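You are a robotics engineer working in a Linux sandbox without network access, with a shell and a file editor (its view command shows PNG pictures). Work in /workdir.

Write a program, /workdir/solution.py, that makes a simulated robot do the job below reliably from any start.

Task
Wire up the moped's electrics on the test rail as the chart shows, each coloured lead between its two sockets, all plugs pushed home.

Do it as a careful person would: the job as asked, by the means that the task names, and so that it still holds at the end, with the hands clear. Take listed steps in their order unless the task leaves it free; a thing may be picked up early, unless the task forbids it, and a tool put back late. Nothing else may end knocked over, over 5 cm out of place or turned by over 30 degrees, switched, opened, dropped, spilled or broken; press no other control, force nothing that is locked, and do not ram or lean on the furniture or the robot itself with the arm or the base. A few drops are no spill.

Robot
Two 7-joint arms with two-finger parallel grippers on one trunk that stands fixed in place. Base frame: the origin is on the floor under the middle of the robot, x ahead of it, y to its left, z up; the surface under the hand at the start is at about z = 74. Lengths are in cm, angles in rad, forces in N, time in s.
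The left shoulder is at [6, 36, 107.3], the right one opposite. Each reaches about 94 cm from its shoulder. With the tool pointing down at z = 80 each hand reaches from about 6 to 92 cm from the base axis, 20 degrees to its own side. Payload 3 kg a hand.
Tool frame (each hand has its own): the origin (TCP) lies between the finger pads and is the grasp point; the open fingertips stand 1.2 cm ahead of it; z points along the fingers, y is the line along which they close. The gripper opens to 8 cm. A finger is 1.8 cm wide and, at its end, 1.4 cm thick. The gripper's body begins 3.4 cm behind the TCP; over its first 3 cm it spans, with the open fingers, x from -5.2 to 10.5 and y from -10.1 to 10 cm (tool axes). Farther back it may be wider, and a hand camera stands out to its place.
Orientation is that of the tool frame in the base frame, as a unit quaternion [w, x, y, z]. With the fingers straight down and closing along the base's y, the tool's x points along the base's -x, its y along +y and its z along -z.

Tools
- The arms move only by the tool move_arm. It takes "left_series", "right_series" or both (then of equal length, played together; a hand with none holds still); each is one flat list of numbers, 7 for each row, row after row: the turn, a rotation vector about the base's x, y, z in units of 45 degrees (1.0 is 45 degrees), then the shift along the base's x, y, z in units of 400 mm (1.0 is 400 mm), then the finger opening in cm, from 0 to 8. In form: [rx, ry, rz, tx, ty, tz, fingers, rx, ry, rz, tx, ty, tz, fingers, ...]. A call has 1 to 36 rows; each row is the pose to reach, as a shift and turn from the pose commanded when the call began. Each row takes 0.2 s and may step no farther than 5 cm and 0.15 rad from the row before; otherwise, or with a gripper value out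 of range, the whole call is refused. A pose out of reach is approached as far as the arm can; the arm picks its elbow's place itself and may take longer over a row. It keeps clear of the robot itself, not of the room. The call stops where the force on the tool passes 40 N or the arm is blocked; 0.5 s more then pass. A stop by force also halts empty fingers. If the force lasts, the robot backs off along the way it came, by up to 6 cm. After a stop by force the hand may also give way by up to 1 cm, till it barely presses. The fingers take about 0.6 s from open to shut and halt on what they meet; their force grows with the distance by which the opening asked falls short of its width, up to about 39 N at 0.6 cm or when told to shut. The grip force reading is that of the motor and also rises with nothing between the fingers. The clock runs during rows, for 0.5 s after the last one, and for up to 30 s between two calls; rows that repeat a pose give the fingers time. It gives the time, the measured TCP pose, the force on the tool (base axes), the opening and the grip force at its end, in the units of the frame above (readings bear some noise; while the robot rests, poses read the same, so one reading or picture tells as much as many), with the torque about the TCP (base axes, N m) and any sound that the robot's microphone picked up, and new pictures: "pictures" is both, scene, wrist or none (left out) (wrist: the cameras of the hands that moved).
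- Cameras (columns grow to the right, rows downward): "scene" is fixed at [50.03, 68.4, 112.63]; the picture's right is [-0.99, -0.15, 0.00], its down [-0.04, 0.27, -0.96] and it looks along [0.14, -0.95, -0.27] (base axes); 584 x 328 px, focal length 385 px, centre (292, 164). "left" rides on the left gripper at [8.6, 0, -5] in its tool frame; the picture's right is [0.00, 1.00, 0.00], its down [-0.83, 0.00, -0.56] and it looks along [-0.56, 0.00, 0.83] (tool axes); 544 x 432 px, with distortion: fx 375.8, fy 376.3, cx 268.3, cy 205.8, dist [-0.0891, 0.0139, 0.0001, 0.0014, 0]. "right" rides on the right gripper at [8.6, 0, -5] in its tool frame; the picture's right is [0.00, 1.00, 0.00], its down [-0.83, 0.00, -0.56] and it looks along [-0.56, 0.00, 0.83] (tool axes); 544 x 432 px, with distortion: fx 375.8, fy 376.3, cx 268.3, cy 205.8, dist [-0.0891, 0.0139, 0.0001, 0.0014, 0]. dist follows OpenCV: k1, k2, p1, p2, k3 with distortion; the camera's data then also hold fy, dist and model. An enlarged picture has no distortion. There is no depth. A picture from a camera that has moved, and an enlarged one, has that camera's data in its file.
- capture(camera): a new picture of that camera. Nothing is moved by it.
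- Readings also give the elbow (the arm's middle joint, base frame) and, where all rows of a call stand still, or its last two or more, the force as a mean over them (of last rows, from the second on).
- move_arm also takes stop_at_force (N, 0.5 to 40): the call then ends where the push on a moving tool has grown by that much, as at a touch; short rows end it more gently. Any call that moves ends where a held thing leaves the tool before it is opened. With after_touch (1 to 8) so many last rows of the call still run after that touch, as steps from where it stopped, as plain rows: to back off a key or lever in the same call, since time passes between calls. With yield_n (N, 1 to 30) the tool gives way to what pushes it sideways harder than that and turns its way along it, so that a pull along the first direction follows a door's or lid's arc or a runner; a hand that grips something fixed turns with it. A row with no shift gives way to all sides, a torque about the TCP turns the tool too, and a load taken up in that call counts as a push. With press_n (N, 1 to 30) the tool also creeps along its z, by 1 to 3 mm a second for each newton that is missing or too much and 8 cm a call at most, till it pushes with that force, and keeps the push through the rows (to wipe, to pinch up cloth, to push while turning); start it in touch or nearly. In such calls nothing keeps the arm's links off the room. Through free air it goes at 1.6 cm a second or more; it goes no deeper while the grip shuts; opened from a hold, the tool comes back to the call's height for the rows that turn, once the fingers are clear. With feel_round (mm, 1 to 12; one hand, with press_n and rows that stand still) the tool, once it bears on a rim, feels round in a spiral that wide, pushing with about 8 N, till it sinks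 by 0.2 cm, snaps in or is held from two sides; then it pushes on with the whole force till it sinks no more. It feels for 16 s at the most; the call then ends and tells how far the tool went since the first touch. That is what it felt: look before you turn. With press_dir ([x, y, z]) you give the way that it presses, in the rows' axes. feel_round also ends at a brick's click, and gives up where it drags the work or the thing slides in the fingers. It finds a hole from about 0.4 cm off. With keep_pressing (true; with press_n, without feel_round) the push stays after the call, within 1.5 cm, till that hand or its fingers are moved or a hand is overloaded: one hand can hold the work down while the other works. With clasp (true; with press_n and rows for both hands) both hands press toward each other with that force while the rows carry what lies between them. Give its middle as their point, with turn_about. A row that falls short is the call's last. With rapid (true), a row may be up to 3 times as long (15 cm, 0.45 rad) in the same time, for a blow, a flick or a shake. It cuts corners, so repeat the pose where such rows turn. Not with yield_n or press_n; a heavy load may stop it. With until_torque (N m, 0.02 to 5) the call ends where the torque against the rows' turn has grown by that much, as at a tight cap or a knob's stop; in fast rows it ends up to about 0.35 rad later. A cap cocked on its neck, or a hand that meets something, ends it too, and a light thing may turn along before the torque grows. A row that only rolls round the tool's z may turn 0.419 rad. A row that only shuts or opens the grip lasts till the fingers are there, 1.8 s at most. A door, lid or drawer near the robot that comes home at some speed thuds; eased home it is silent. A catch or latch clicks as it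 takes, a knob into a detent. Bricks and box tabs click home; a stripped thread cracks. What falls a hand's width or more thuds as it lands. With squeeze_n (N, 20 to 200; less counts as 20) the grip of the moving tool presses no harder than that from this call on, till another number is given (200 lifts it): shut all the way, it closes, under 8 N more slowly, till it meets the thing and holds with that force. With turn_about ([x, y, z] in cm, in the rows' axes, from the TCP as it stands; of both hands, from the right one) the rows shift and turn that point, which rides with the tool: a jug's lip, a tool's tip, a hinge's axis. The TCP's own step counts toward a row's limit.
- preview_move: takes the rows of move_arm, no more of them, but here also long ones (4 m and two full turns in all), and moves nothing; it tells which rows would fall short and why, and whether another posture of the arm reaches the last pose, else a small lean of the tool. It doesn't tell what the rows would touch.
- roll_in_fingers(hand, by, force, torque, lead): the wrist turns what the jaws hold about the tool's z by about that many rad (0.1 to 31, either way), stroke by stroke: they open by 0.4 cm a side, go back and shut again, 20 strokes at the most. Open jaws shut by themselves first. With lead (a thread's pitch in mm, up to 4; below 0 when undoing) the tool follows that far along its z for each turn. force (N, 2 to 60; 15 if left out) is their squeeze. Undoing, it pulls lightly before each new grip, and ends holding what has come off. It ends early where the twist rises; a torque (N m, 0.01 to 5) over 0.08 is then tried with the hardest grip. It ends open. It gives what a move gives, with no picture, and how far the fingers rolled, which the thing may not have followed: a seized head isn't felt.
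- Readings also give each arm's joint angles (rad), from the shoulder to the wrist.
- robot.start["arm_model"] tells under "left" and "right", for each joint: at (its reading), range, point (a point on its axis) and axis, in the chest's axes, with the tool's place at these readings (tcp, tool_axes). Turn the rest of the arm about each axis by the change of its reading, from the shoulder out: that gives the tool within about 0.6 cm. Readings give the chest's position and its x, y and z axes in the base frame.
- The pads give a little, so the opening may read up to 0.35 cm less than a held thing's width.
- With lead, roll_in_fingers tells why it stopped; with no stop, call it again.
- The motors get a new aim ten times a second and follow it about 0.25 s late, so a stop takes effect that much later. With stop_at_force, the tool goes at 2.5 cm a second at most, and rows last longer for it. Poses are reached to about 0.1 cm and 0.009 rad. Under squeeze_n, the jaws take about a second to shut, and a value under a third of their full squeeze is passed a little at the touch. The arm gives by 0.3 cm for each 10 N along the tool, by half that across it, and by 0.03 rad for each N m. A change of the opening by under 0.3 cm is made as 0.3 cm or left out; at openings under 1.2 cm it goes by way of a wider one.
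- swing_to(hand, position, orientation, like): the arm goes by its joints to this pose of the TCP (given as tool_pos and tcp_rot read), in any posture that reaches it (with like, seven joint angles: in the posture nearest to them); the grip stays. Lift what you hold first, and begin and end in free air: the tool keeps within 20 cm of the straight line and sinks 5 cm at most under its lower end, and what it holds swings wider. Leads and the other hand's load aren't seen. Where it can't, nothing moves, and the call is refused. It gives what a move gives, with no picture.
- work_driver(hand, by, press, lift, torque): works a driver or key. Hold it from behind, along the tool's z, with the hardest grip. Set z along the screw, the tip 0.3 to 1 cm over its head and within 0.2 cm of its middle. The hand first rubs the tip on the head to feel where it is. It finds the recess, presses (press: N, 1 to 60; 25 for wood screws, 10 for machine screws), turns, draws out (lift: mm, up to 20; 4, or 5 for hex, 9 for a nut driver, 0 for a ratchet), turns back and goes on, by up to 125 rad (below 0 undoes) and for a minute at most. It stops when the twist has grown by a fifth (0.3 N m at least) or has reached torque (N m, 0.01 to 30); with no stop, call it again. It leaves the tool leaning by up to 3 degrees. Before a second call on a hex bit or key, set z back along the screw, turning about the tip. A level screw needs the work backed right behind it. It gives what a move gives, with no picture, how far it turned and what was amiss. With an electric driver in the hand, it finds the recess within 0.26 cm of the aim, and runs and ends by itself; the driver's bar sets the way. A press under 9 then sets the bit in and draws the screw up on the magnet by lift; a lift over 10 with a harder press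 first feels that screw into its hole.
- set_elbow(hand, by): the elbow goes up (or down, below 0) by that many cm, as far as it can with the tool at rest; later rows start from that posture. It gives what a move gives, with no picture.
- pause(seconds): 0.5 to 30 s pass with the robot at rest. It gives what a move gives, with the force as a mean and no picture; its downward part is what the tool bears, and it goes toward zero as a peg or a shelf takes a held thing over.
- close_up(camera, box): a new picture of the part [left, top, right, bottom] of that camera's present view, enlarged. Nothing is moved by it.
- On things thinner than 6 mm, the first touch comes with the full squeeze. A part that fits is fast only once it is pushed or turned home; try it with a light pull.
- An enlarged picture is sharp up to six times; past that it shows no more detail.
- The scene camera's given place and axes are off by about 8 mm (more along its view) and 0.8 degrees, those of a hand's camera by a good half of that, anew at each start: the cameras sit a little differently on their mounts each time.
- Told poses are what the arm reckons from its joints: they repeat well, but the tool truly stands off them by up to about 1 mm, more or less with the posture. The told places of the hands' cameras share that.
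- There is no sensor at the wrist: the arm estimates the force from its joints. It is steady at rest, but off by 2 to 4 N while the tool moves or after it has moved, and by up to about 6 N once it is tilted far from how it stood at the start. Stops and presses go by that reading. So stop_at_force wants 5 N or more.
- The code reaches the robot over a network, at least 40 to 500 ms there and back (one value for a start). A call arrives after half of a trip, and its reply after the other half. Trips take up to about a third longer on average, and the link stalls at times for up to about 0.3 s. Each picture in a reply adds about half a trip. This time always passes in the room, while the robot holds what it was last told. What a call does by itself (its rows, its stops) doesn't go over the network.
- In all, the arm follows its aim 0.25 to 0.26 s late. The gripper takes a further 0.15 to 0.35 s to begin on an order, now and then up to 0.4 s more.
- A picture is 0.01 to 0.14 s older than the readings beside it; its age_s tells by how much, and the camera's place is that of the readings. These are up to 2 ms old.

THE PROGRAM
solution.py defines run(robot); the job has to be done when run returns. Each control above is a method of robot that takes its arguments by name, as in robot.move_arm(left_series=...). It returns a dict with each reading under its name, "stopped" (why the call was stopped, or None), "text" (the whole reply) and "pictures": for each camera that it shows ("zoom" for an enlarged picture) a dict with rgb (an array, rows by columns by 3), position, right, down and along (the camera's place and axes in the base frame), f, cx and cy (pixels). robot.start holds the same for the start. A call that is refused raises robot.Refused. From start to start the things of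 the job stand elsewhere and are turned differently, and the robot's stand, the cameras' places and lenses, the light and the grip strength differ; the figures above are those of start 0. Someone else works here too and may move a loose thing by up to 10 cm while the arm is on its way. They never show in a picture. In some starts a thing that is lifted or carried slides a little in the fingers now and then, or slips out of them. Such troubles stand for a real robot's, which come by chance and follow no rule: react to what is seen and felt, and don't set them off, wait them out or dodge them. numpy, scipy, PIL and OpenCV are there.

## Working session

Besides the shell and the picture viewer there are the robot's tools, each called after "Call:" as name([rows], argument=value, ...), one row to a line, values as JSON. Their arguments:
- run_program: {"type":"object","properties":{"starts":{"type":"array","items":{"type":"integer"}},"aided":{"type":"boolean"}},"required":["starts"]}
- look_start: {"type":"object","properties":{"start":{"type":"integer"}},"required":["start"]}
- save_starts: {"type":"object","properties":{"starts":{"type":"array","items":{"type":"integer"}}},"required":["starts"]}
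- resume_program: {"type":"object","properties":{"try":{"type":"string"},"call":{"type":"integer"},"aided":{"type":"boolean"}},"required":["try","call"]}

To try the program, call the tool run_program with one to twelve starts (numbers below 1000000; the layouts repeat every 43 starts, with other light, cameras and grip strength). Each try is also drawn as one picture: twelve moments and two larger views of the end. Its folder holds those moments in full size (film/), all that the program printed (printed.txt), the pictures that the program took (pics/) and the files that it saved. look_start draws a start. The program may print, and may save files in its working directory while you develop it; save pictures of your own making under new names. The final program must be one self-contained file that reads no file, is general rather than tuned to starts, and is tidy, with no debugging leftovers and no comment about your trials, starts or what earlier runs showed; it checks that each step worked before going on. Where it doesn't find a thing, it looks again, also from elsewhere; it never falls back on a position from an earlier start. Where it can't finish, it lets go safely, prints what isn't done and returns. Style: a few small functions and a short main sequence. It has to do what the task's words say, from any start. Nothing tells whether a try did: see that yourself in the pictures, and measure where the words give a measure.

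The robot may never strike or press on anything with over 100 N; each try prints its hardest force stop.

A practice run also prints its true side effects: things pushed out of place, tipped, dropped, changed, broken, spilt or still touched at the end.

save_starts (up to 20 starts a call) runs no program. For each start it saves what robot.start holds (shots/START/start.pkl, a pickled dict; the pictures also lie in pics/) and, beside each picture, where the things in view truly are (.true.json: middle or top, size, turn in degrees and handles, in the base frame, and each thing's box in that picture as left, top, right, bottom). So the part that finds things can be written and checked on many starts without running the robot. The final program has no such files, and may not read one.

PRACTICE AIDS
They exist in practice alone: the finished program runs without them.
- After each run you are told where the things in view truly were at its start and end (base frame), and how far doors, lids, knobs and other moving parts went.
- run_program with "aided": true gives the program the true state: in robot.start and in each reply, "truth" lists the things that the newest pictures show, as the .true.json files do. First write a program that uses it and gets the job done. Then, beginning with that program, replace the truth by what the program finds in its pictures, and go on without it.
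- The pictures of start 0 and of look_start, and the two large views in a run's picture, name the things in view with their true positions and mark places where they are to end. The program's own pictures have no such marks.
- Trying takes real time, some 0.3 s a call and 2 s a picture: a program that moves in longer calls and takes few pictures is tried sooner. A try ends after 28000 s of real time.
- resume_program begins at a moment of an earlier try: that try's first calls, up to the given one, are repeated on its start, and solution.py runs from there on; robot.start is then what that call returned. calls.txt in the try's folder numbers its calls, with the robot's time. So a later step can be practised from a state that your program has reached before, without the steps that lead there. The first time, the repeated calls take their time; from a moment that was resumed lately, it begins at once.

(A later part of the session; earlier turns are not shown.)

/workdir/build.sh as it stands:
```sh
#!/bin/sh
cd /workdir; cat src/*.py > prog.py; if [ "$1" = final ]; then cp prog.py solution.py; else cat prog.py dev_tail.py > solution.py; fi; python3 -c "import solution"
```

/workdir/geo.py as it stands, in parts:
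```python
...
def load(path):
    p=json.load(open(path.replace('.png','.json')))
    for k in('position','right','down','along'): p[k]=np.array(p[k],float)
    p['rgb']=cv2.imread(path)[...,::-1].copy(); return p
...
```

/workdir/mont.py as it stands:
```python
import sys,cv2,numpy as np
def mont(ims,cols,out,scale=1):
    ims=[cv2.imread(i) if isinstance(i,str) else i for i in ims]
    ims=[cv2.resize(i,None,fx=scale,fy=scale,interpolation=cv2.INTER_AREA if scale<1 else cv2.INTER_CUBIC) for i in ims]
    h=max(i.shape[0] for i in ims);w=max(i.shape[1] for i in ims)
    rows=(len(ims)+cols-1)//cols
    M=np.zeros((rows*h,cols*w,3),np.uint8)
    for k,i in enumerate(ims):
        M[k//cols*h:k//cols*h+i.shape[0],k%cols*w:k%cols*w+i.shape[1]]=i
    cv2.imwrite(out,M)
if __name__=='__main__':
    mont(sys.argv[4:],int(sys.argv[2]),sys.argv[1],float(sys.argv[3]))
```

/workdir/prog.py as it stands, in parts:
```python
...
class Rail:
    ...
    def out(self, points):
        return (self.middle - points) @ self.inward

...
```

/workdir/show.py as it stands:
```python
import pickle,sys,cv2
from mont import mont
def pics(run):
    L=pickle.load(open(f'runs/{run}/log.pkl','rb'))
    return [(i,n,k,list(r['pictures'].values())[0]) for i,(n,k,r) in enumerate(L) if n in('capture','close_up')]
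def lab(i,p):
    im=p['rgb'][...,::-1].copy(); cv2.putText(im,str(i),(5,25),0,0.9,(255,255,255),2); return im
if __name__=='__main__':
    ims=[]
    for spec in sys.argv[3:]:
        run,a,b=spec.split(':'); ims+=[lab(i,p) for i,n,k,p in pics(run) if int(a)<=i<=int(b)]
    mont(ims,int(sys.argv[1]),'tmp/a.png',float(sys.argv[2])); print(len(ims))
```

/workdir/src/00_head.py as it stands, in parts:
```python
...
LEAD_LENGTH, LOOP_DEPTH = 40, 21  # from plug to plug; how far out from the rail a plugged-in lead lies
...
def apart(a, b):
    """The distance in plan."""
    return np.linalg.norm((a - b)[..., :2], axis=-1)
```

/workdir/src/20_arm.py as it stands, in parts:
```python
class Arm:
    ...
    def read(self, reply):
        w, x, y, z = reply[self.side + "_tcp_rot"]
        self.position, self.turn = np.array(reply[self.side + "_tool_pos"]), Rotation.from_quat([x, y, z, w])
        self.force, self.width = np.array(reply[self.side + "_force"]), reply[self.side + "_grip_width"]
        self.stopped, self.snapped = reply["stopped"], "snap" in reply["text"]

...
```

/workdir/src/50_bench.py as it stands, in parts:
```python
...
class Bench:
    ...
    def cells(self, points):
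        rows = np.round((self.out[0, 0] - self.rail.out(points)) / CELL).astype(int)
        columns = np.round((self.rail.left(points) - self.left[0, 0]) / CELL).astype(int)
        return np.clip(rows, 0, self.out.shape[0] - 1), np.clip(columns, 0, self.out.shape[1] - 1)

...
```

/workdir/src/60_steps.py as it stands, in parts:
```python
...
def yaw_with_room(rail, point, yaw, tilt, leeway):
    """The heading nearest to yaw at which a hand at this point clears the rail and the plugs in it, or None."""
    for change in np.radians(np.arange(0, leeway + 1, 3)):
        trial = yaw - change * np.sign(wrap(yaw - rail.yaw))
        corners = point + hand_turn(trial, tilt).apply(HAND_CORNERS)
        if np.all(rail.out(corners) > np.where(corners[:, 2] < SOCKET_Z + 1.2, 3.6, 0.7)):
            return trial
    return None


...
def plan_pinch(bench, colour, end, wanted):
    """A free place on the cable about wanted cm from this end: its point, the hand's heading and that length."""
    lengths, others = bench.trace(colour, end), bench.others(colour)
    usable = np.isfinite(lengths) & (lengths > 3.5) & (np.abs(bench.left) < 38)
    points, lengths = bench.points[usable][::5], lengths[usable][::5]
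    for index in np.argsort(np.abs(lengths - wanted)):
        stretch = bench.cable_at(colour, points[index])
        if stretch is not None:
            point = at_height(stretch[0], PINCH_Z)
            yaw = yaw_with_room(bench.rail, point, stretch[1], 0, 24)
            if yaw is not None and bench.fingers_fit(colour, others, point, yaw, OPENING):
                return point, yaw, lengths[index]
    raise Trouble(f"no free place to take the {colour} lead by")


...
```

View /workdir/tmp/a.png

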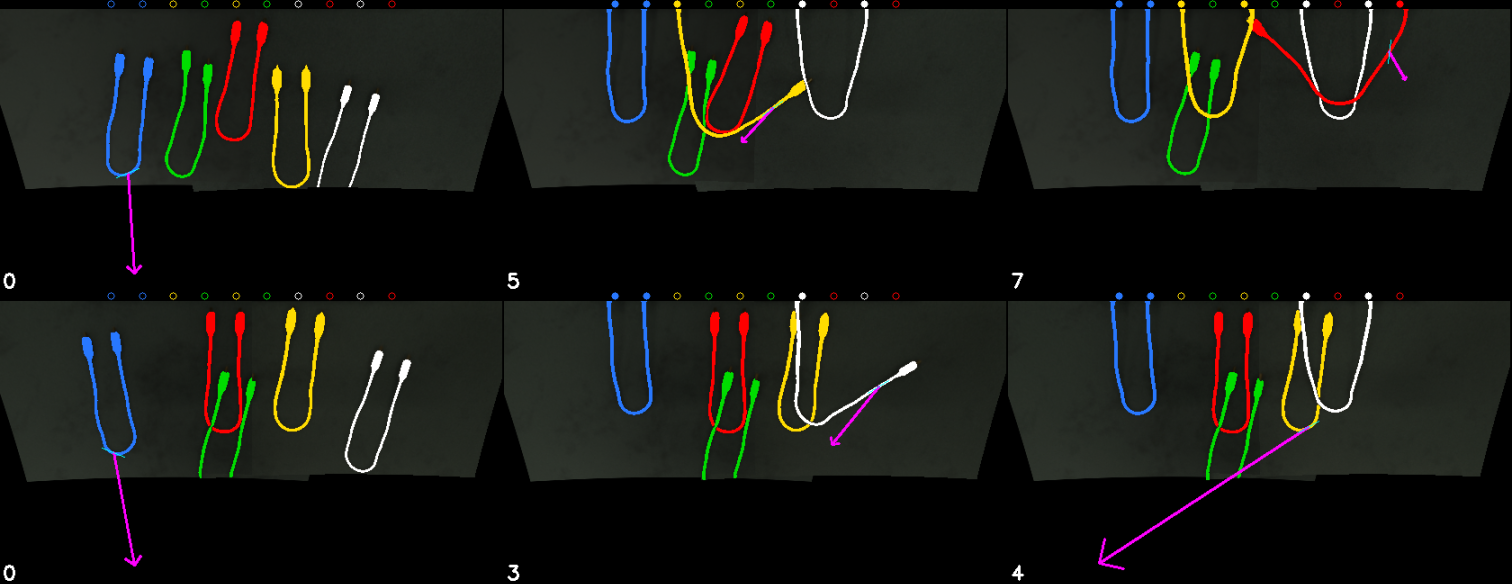

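```bash
cd /workdir && python3 - <<'E'
def sub(f,a,b):
    s=open('/workdir/src/'+f).read(); assert a in s,a; open('/workdir/src/'+f,'w').write(s.replace(a,b))
sub('50_bench.py','''        costs = 150 * crowd[self.cells(ends)] + 50 * crowd[self.cells(spots)] + 50 * crowd[self.cells((spots + ends) / 2)] \\
            - np.minimum(self.rail.out(ends), LOOP_DEPTH + 7) - 0.2 * self.rail.out(spots) \\
            + 0.2 * aside + 0.15 * apart(spots, end)
''','''        on_way = crowd[self.cells(np.linspace(end + 0 * spots, spots, 20))].mean(0)
        costs = 150 * crowd[self.cells(ends)] + (0.15 + 8 * on_way) * apart(spots, end) + 0.15 * aside \\
            - np.minimum(self.rail.out(ends), LOOP_DEPTH + 7) - 0.2 * self.rail.out(spots)
''')
sub('60_steps.py','SOCKET_Z + 1.2, 3.6','SOCKET_Z + 0.4, 3.6')
sub('60_steps.py','stretch[1], 0, 24)','stretch[1], 0, 36)')
sub('60_steps.py','(lengths > 3.5) & (np.abs','(lengths > 3.5) & (lengths < wanted + 14) & (np.abs')
sub('60_steps.py','usable = np.isfinite(lengths) & ','usable = ')
E
./build.sh; python3 t12.py | tail -12
```

```text
010_start11 0 blue None (array([69.8, 31.8, 74.6]), 0, (np.float64(-0.12539448732353842), np.float64(2.4))) []
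  0.3 1.3 1.4 20.0
010_start11 5 yellow None (array([65.7,  2.7, 74.6]), 4, None) [('yellow', 'green')]
  0.3 1.2 1.4 5.0
010_start11 7 red None (array([75.7, 10.1, 74.6]), 7, None) [('yellow', 'green'), ('red', 'white')]
  0.2 1.2 1.4 5.0
010_start4 0 blue None (array([67.1, 22.6, 74.6]), 1, (np.float64(0.17137199287059302), np.float64(2.4))) [('green', 'red')]
  0.2 1.2 1.4 20.0
010_start4 3 white None (array([ 62.6, -25.2,  74.6]), 8, (np.float64(-1.0192515877219614), np.float64(2.4))) [('green', 'red'), ('white', 'yellow')]
  0.2 1.3 1.6 5.0
010_start4 4 green yellow (array([60.6,  4.9, 74.6]), 3, None) [('green', 'red'), ('white', 'yellow')]
  0.2 1.2 1.4 20.0
```

Call:
run_program(starts=[4,11])

```text
start 4: the program ran to its end; ended at 682 s after 424 calls; force stops 1, the hardest at 40 N; side effects: none; picture: runs/011_start4/film.png
truly, at the start (base frame, cm): blue lead middle [56.2, 23.2, 74.3]; blue plug middle [66.5, 27.4, 74.6], turned -81.0 degrees; blue plug middle [67.3, 22.6, 74.6], turned -81.0 degrees; yellow lead middle [60.0, -7.4, 74.3]; yellow plug middle [71.0, -6.8, 74.6], turned -99.0 degrees; yellow plug middle [70.2, -11.5, 74.6], turned -99.0 degrees; green lead middle [49.8, 5.0, 74.4]; green plug middle [60.8, 4.8, 74.7], turned -104.0 degrees; green plug middle [59.8, 0.1, 74.6], turned -104.0 degrees; white lead middle [53.3, -19.9, 74.3]; white plug middle [64.3, -21.0, 74.6], turned -108.0 degrees; white plug middle [62.8, -25.5, 74.6], turned -108.0 degrees; red lead middle [59.7, 4.7, 74.3]; red plug middle [70.5, 6.9, 74.6], turned -91.0 degrees; red plug middle [70.4, 2.1, 74.6], turned -91.0 degrees
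truly, at the end (base frame, cm): blue lead middle [62.9, 20.5, 76.1]; blue plug middle [73.4, 23.4, 78.0], turned -90.0 degrees; blue plug middle [73.4, 18.2, 78.0], turned -90.0 degrees; yellow lead middle [63.1, 8.4, 76.0]; yellow plug middle [73.4, 13.0, 78.0], turned -90.0 degrees; yellow plug middle [73.4, 2.6, 78.0], turned -90.0 degrees; green lead middle [63.1, 2.1, 76.0]; green plug middle [73.4, 7.8, 78.0], turned -90.0 degrees; green plug middle [73.4, -2.6, 78.0], turned -90.0 degrees; white lead middle [63.0, -12.8, 76.1]; white plug middle [73.4, -7.8, 78.0], turned -90.0 degrees; white plug middle [73.4, -18.2, 78.0], turned -90.0 degrees; red lead middle [63.3, -17.5, 76.7]; red plug middle [73.5, -23.4, 78.0], turned -90.0 degrees; red plug middle [73.4, -13.0, 78.0], turned 90.0 degrees; new bush middle [54.5, 48.0, 75.2], turned -90.0 degrees
Going on after a setback: the left hand did not get to its place (it fell short)
Going on after a setback: the left hand did not get to its place (it fell short)
Going on after a setback: the left hand did not get to its place (it fell short)
Going on after a setback: the right hand did not get to its place (it fell short)

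start 11: the program crashed; ended at 76 s after 66 calls; force stops 0; side effects: none; picture: runs/011_start11/film.png
truly, at the start (base frame, cm): blue lead middle [59.1, 31.0, 74.3]; blue plug middle [70.1, 32.0, 74.6], turned -97.0 degrees; blue plug middle [69.5, 27.2, 74.6], turned -97.0 degrees; yellow lead middle [56.7, 3.3, 74.3]; yellow plug middle [67.5, 5.5, 74.6], turned -91.0 degrees; yellow plug middle [67.4, 0.7, 74.6], turned -91.0 degrees; green lead middle [58.9, 20.6, 74.3]; green plug middle [70.6, 20.9, 74.6], turned -92.0 degrees; green plug middle [68.4, 17.4, 74.6], turned -94.0 degrees; white lead middle [53.9, -5.2, 74.3]; white plug middle [64.9, -6.0, 74.6], turned -107.0 degrees; white plug middle [63.5, -10.5, 74.6], turned -107.0 degrees; red lead middle [64.6, 12.2, 74.3]; red plug middle [75.3, 12.7, 74.6], turned -98.0 degrees; red plug middle [75.1, 7.9, 74.6], turned -101.0 degrees
truly, at the end (base frame, cm): blue lead middle [59.1, 31.0, 74.3]; blue plug middle [70.1, 32.0, 74.6], turned -97.0 degrees; blue plug middle [69.5, 27.2, 74.6], turned -97.0 degrees; yellow lead middle [56.7, 3.3, 74.3]; yellow plug middle [67.5, 5.5, 74.6], turned -91.0 degrees; yellow plug middle [67.4, 0.7, 74.6], turned -91.0 degrees; green lead middle [58.9, 20.6, 74.3]; green plug middle [70.6, 20.9, 74.6], turned -92.0 degrees; green plug middle [68.4, 17.4, 74.6], turned -94.0 degrees; white lead middle [53.9, -5.2, 74.3]; white plug middle [64.9, -6.0, 74.6], turned -107.0 degrees; white plug middle [63.5, -10.5, 74.6], turned -107.0 degrees; red lead middle [64.6, 12.2, 74.3]; red plug middle [75.3, 12.7, 74.6], turned -98.0 degrees; red plug middle [75.1, 7.9, 74.6], turned -101.0 degrees; new bush middle [59.5, 58.0,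 75.2], turned -90.0 degrees
 get to its place (it fell short)
Going on after a setback: the right hand did not get to its place (it fell short)
Going on after a setback: the right hand did not get to its place (it fell short)
Going on after a setback: the right hand did not get to its place (it fell short)
Going on after a setback: the right hand did not get to its place (it fell short)
Going on after a setback: the right hand did not get to its place (it fell short)
Going on after a setback: the right hand did not get to its place (it fell short)
Going on after a setback: the right hand did not get to its place (it fell short)
Going on after a setback: the right hand did not get to its place (it fell short)
Going on after a setback: the right hand did not get to its place (it fell short)
Going on after a setback: the right hand did not get to its place (it fell short)
Going on after a setback: the right hand did not get to its place (it fell short)
Traceback (most recent call last):
  File "solution.py", line 845, in run
    try: _run(Logged(robot))
         ~~~~^^^^^^^^^^^^^^^
  File "solution.py", line 793, in run
    wire_up(arms, filled)
    ~~~~~~~^^^^^^^^^^^^^^
  File "solution.py", line 782, in wire_up
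    look_over(min(arms, key=lambda arm: abs(arm.position[1])), filled, 0)
    ~~~~~~~~~^^^^^^^^^^^^^^^^^^^^^^^^^^^^^^^^^^^^^^^^^^^^^^^^^^^^^^^^^^^^
  File "solution.py", line 832, in look_over
    b = _lo(arm, filled, attempt); _BENCH.append((len(_LOG), [v.picture for v in b.views], arm.mount, b.rail.middle, b.rail.yaw, set(filled))); note('--- step', attempt, sorted(filled)); return b
  File "solution.py", line 574, in look_over
    views = [arm.look_at(rail.place(out, left * side + shift, TABLE_Z), 43, rail.yaw, np.radians(-18))
             ~~~~~~~~~~~^^^^^^^^^^^^^^^^^^^^^^^^^^^^^^^^^^^^^^^^^^^^^^^^^^^^^^^^^^^^^^^^^^^^^^^^^^^^^^
  File "solution.py", line 184, in look_at
    self.travel(point - turn.apply(CAMERA_AT + distance * CAMERA_ALONG), turn, OPENING)
    ~~~~~~~~~~~^^^^^^^^^^^^^^^^^^^^^^^^^^^^^^^^^^^^^^^^^^^^^^^^^^^^^^^^^^^^^^^^^^^^^^^^
  File "solution.py", line 165, in travel
    raise Trouble(f"the {self.side} hand did not get to its place ({self.stopped or 'it fell short'})")
<run_path>.Trouble: the right hand did not get to its place (it fell short)
```

```bash
cd /workdir && cut -c1-170 runs/011_start4/notes.txt | grep -v '^\S* \S* pick -> None' ; python3 bv.py 4 0.75 011_start4
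```

```text
[36 40s] --- step 0 []
[36 40s] next_lead  -> (blue None) 
[36 40s] next_plug  -> (blue(67.0,22.6,10d,p0.0,m0.91) 1) 
[36 40s] plan_grip  -> (0.17 2.40) 
[44 54s] close_on  -> None w 1.18 dz 0.00
[45 58s] pick  -> None 
[49 62s] find_held_plug  -> blue(70.6,18.3,0d,p0.0,m0.93) [-0.    0.08  0.  ]
[53 69s] press moved 0.82 snap False,True
[53 69s] insert (left blue 1) -> True [ 0.41 -0.1  -0.1 ] F[-7.1  0.9  1. ]
[65 83s] --- step 1 [1]
[65 83s] next_lead  -> (blue None) 
[65 83s] next_plug  -> (blue(66.3,27.8,32d,p0.0,m0.92) 0) 
[65 83s] plan_grip  -> (0.55 2.40) 
[72 94s] close_on  -> None w 1.18 dz 0.02
[73 97s] pick  -> None 
[77 101s] find_held_plug  -> blue(70.5,23.6,0d,p-0.5,m0.88) [-0.1   0.04  0.06]
[82 107s] find_held_plug  -> blue(70.6,23.6,0d,p1.0,m0.92) [-0.    0.06  0.  ]
[86 114s] press moved 0.49 snap False,True
[86 114s] insert (left blue 0) -> True [ 0.17 -0.12 -0.06] F[-10.1  -0.2   2.8]
[98 128s] --- step 2 [0, 1]
[98 128s] next_lead  -> (white yellow) 
[98 128s] plan_pinch  -> ([53.25 -7.93 75.2 ] -1.10 20.00) 
[106 145s] close_on  -> None w 0.19 dz 0.01
[111 167s] set_down (right [30.34 -8.77 74.4 ] 75.20) -> None 
[119 176s] --- step 3 [0, 1]
[119 176s] next_lead  -> (white None) 
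[119 176s] next_plug  -> (white(64.1,-21.0,-19d,p0.0,m0.91) 6) 
[119 176s] plan_grip  -> (-0.32 2.40) 
[126 186s] close_on  -> None w 1.18 dz 0.00
[127 190s] pick  -> None 
[131 194s] find_held_plug  -> white(70.5,-7.7,-0d,p0.0,m0.99) [-0.1   0.1   0.01]
[136 200s] find_held_plug  -> white(70.5,-7.7,-0d,p-0.3,m0.99) [-0.1   0.08  0.  ]
[141 205s] find_held_plug  -> white(70.5,-7.7,-0d,p0.5,m0.99) [-0.1  0.1 -0. ]
[145 212s] press moved 1.56 snap False,True
[145 212s] insert (right white 6) -> True [ 0.53  0.01 -0.11] F[-2.9 -0.7  4.8]
[157 226s] --- step 4 [0, 1, 6]
[157 226s] next_lead  -> (white None) 
[157 226s] next_plug  -> (white(62.7,-25.3,-59d,p0.0,m0.92) 8) 
[157 226s] plan_grip  -> (-1.03 2.40) 
[164 237s] close_on  -> None w 1.15 dz 0.00
[165 240s] pick  -> None 
[169 245s] find_held_plug  -> white(70.7,-18.1,-0d,p1.0,m0.99) [ 0.1   0.08 -0.04]
[173 252s] press moved 0.69 snap False,True
[173 252s] insert (right white 8) -> True [ 0.26 -0.01 -0.04] F[-8.5 -1.8  0.2]
[185 266s] --- step 5 [0, 1, 6, 8]
[185 266s] next_lead  -> (green red) 
[185 266s] plan_pinch  -> ([63.89  2.14 75.2 ] -0.06 30.95) 
[193 285s] close_on  -> None w 0.22 dz 0.02
[198 313s] set_down (left [30.2  19.65 74.4 ] 75.20) -> None 
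[207 322s] --- step 7 [0, 1, 6, 8]
[207 322s] next_lead  -> (green red) 
[207 322s] plan_pinch  -> ([34.1 14.3 75.2] -0.57 20.45) 
[214 334s] close_on  -> None w 0.22 dz 0.03
[219 355s] set_down (left [30.15 26.47 74.4 ] 75.20) -> None 
[234 373s] --- step 9 [0, 1, 6, 8]
[234 373s] next_lead  -> (green red) 
[234 373s] plan_pinch  -> ([36.95 21.17 75.2 ] -0.92 11.00) 
[241 383s] close_on  -> None w 0.19 dz 0.03
[246 408s] set_down (left [30.3  -1.72 74.4 ] 75.20) -> None 
[254 416s] --- step 10 [0, 1, 6, 8]
[254 416s] next_lead  -> (green None) 
[254 416s] next_plug  -> (green(48.8,6.1,-10d,p0.0,m0.91) 5) 
[254 416s] plan_grip  -> (-0.17 2.40) 
[261 426s] close_on  -> None w 1.18 dz 0.01
[262 429s] pick  -> None 
[266 434s] find_held_plug  -> green(70.7,-2.4,0d,p-0.3,m0.87) [-0.    0.06  0.03]
[270 442s] press moved 0.59 snap False,True
[270 442s] insert (left green 5) -> True [ 0.35 -0.14  0.04] F[-5.4 -0.2  1.8]
[283 457s] --- step 12 [0, 1, 5, 6, 8]
[283 457s] next_lead  -> (green None) 
[283 457s] next_plug  -> (green(53.2,11.5,91d,p0.0,m0.94) 3) 
[283 457s] plan_grip  -> (1.59 2.40) 
[290 468s] close_on  -> None w 1.18 dz 0.01
[291 471s] pick  -> None 
[295 477s] find_held_plug  -> green(70.5,8.0,0d,p-0.7,m0.84) [-0.19  0.04  0.08]
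[299 485s] press moved 0.48 snap False,True
[299 485s] insert (left green 3) -> True [ 0.05 -0.13 -0.08] F[-7.2 -0.4  2.5]
[311 499s] --- step 13 [0, 1, 3, 5, 6, 8]
[311 499s] next_lead  -> (yellow None) 
[311 499s] next_plug  -> (yellow(47.3,-5.1,-5d,p0.0,m0.82) 2) 
[311 499s] plan_grip  -> (-0.09 2.40) 
[318 509s] close_on  -> None w 1.18 dz 0.03
[319 512s] pick  -> None 
[323 518s] find_held_plug  -> yellow(70.3,13.1,0d,p-1.3,m0.93) [-0.39  0.01  0.1 ]
[327 526s] press moved 0.73 snap False,True
[327 526s] insert (left yellow 2) -> True [ 0.41 -0.14 -0.11] F[-5.1 -0.5  3.6]
[339 540s] --- step 14 [0, 1, 2, 3, 5, 6, 8]
[339 540s] next_lead  -> (yellow None) 
[339 540s] next_plug  -> (yellow(49.0,-7.5,-116d,p0.0,m0.85) 4) 
[339 540s] plan_grip  -> (-2.02 2.40) 
[347 558s] close_on  -> None w 1.18 dz 0.03
[348 561s] pick  -> None 
[352 569s] find_held_plug  -> yellow(70.6,2.8,-0d,p-0.3,m0.99) [ 0.    0.08 -0.05]
[356 576s] press moved 0.39 snap False,True
[356 576s] insert (right yellow 4) -> True [-0.03  0.02 -0.02] F[-7.5 -1.3  3.8]
[369 592s] --- step 16 [0, 1, 2, 3, 4, 5, 6, 8]
[369 592s] next_lead  -> (red None) 
[369 592s] next_plug  -> (red(42.5,-2.2,-9d,p0.0,m0.92) 9) 
[369 592s] plan_grip  -> (-0.15 2.40) 
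[376 602s] close_on  -> None w 1.15 dz 0.03
[377 605s] pick  -> None 
[381 612s] find_held_plug  -> red(70.6,-23.2,-0d,p0.3,m0.99) [0.   0.08 0.01]
[385 620s] press moved 0.63 snap False,True
[385 620s] insert (right red 9) -> True [ 0.24  0.01 -0.06] F[-5.4 -0.6  1.9]
[397 636s] --- step 17 [0, 1, 2, 3, 4, 5, 6, 8, 9]
[397 636s] next_lead  -> (red None) 
[397 636s] next_plug  -> (red(43.4,-9.2,98d,p0.0,m0.93) 7) 
[397 636s] plan_grip  -> (1.71 2.40) 
[404 647s] close_on  -> None w 1.18 dz 0.03
[405 650s] pick  -> None 
[409 657s] find_held_plug  -> red(70.5,-12.8,-0d,p-0.5,m0.96) [-0.1   0.06  0.01]
[412 662s]    STOP stopped in row 6 (right hand): the force on the tool passed its limit at 40 N (the readings are from after the
[412 662s] press moved 0.61 snap False,True
[412 662s] insert (right red 7) -> True [ 0.2  -0.01 -0.1 ] F[ 0.1 -0.7  3.1]
[424 676s] --- step 0 [0, 1, 2, 3, 4, 5, 6, 7, 8, 9]
[425 682s] end cpu 42
15
```

View /workdir/tmp/a.png

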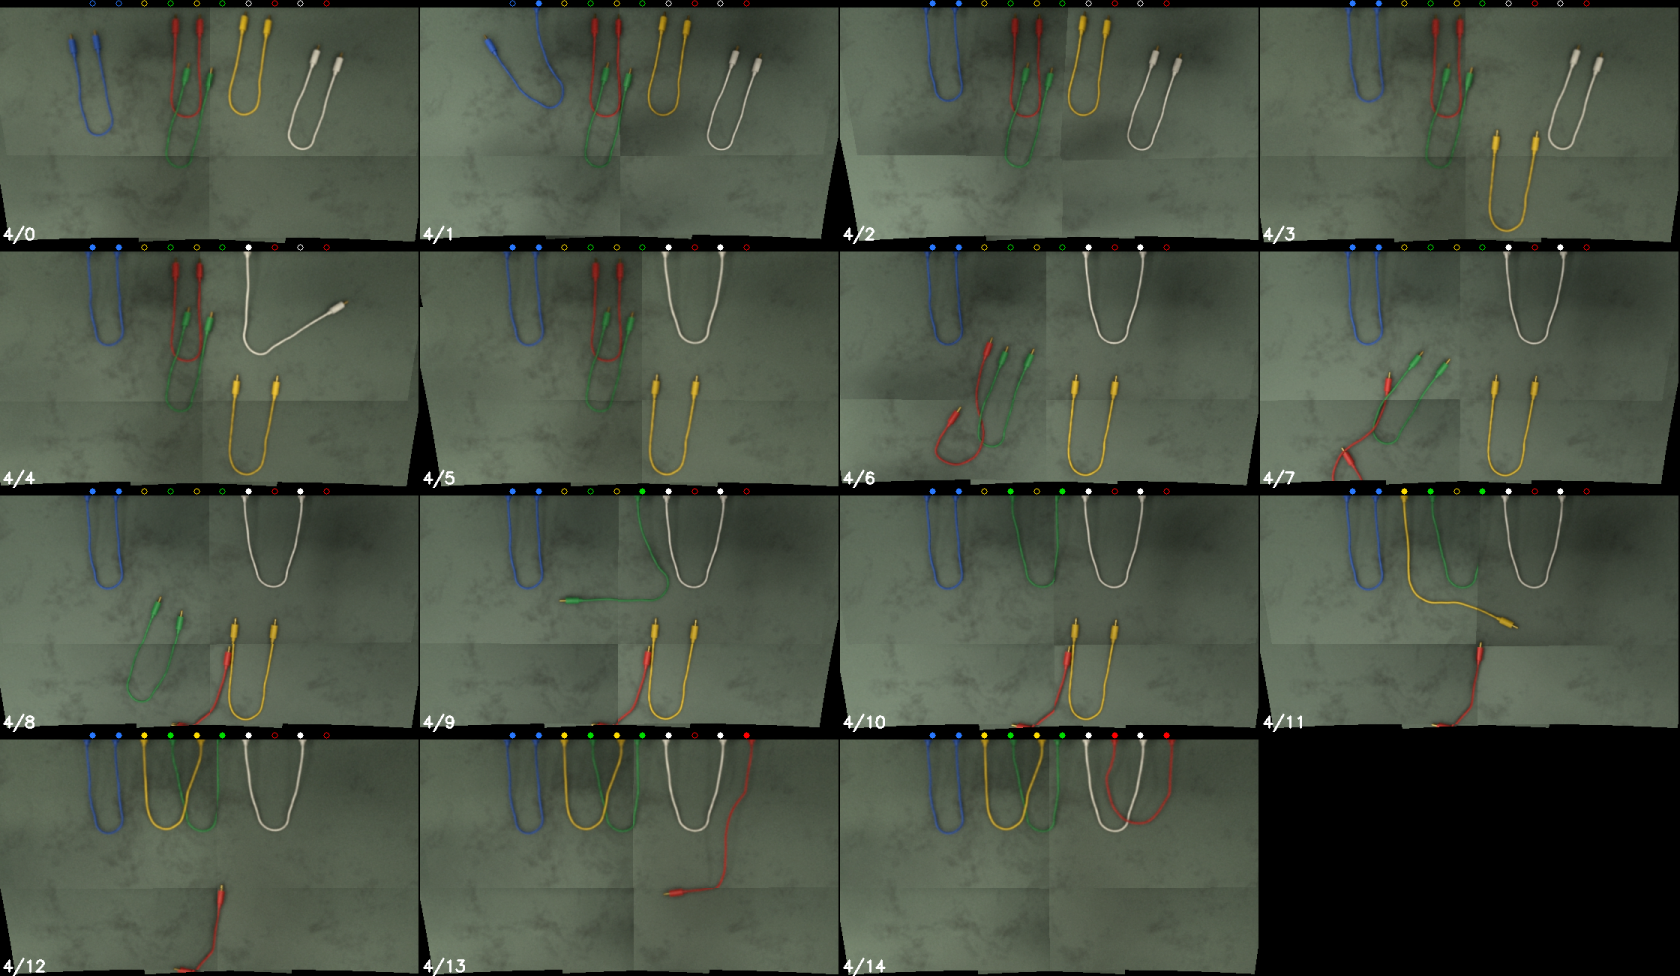

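```bash
cd /workdir && python3 - <<'E'
from show import *
import numpy as np
np.set_printoptions(precision=1,suppress=True)
for run,rg in [('011_start11',range(27,36)),('011_start4',[199,200,220,221,274,275,360,361])]:
  L=pickle.load(open(f'runs/{run}/log.pkl','rb'))
  for i,(n,k,r) in enumerate(L):
    if n=='move_arm':
        s='left' if 'left_series' in k else 'right'
        j=max(j for j in range(i) if s+'_tool_pos' in L[j][2]); want=np.array(L[j][2][s+'_tool_pos'])+40*np.array(k[s+'_series'][-4:-1]); got=np.array(r[s+'_tool_pos'])
        if np.linalg.norm(want-got)>1.5 and not r['stopped'] and (run[-1]=='4' or i<37): print(run,i,s,want,got,np.array(r[s+'_joint angles']),r['text'].split('\n')[-1][:150])
print(L[0][2]['arm_model']['left'])
P=[(i,p) for i,n,k,p in pics('011_start4') if n=='close_up' and k['box']==[188,142,348,270]]
mont([lab(i,p) for i,p in P],5,'tmp/a.png',0.6)
E
```

```text
011_start11 34 right [ 63.3  23.  108. ] [ 49.2  23.  108. ] [ 0.7  1.   0.5  0.5 -0.1  1.9  1. ] chest axes: [[1.0, 0.0, 0.0], [0.0, 1.0, 0.0], [0.0, 0.0, 1.0]]
011_start11 35 right [ 63.3  25.1 108. ] [ 49.2  22.9 107.9] [ 0.7  1.   0.5  0.5 -0.1  1.8  1. ] chest axes: [[1.0, 0.0, 0.0], [0.0, 1.0, 0.0], [0.0, 0.0, 1.0]]
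011_start11 36 right [ 63.3  20.7 108. ] [ 49.5  22.8 107.9] [ 0.7  1.   0.5  0.5 -0.1  1.9  1. ] chest axes: [[1.0, 0.0, 0.0], [0.0, 1.0, 0.0], [0.0, 0.0, 1.0]]
011_start4 143 right [71.6 -7.8 78.8] [73.2 -7.8 78.7] [ 0.5  0.8 -0.1  1.7 -0.2  0.3  0.6] heard: snap
011_start4 195 left [30.2 19.6 75.6] [30.2 19.7 80.9] [-1.1  0.   1.6  3.  -0.2  0.1  0.6] chest axes: [[1.0, 0.0, 0.0], [0.0, 1.0, 0.0001], [0.0, -0.0001, 1.0]]
011_start4 225 left [ 58.5 -15.2 108. ] [ 56.8 -15.3 108.1] [-2.2 -1.2  1.8  0.4  1.4  2.1  0.6] chest axes: [[1.0, 0.0, 0.0], [0.0, 1.0, 0.0], [0.0, 0.0, 1.0]]
011_start4 274 left [ 58.5 -14.9 108. ] [ 59.8 -13.6 105.8] [-2.2 -1.1  2.1  0.5  1.   2.   0.6] chest axes: [[1.0, 0.0, 0.0], [0.0, 1.0, 0.0001], [0.0, -0.0001, 1.0]]
011_start4 360 right [ 58.3  15.6 108. ] [ 59.6  14.1 105.8] [-2.2 -1.2  2.1  0.5  1.1  2.   0.6] chest axes: [[1.0, 0.0, 0.0], [0.0, 1.0, 0.0], [0.0, 0.0, 1.0]]
{'at': [0.26197, -0.17907, 0.09041, 2.07345, 0.0171, 1.24704, 0.3461], 'range': [[-2.86234, 2.86234], [-1.72788, 1.72788], [-2.86234, 2.86234], [0.10472, 3.03687], [-2.86234, 2.86234], [-0.57596, 3.12414], [-3.64774, 2.07694]], 'point': [[6.0, 36.0, 0.0], [6.0, 36.0, 0.0], [0.56, 37.46, 31.09], [8.18, 34.64, 32.56], [44.85, 21.29, 28.14], [44.85, 21.29, 28.14], [53.12, 18.31, 17.44]], 'axis': [[0.0, 0.0, -1.0], [0.2591, 0.9659, 0.0], [0.1721, -0.0462, -0.984], [0.3439, 0.9389, 0.0161], [-0.8918, 0.3212, 0.3186], [0.3388, 0.9409, -0.0002], [0.0006, 0.0, 1.0]], 'slides': [False, False, False, False, False, False, False], 'tcp': [53.12, 18.31, 7.44], 'tool_axes': [[-1.0, -0.0004, 0.0006], [-0.0004, 1.0, 0.0], [-0.0006, 0.0, -1.0]]}
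```

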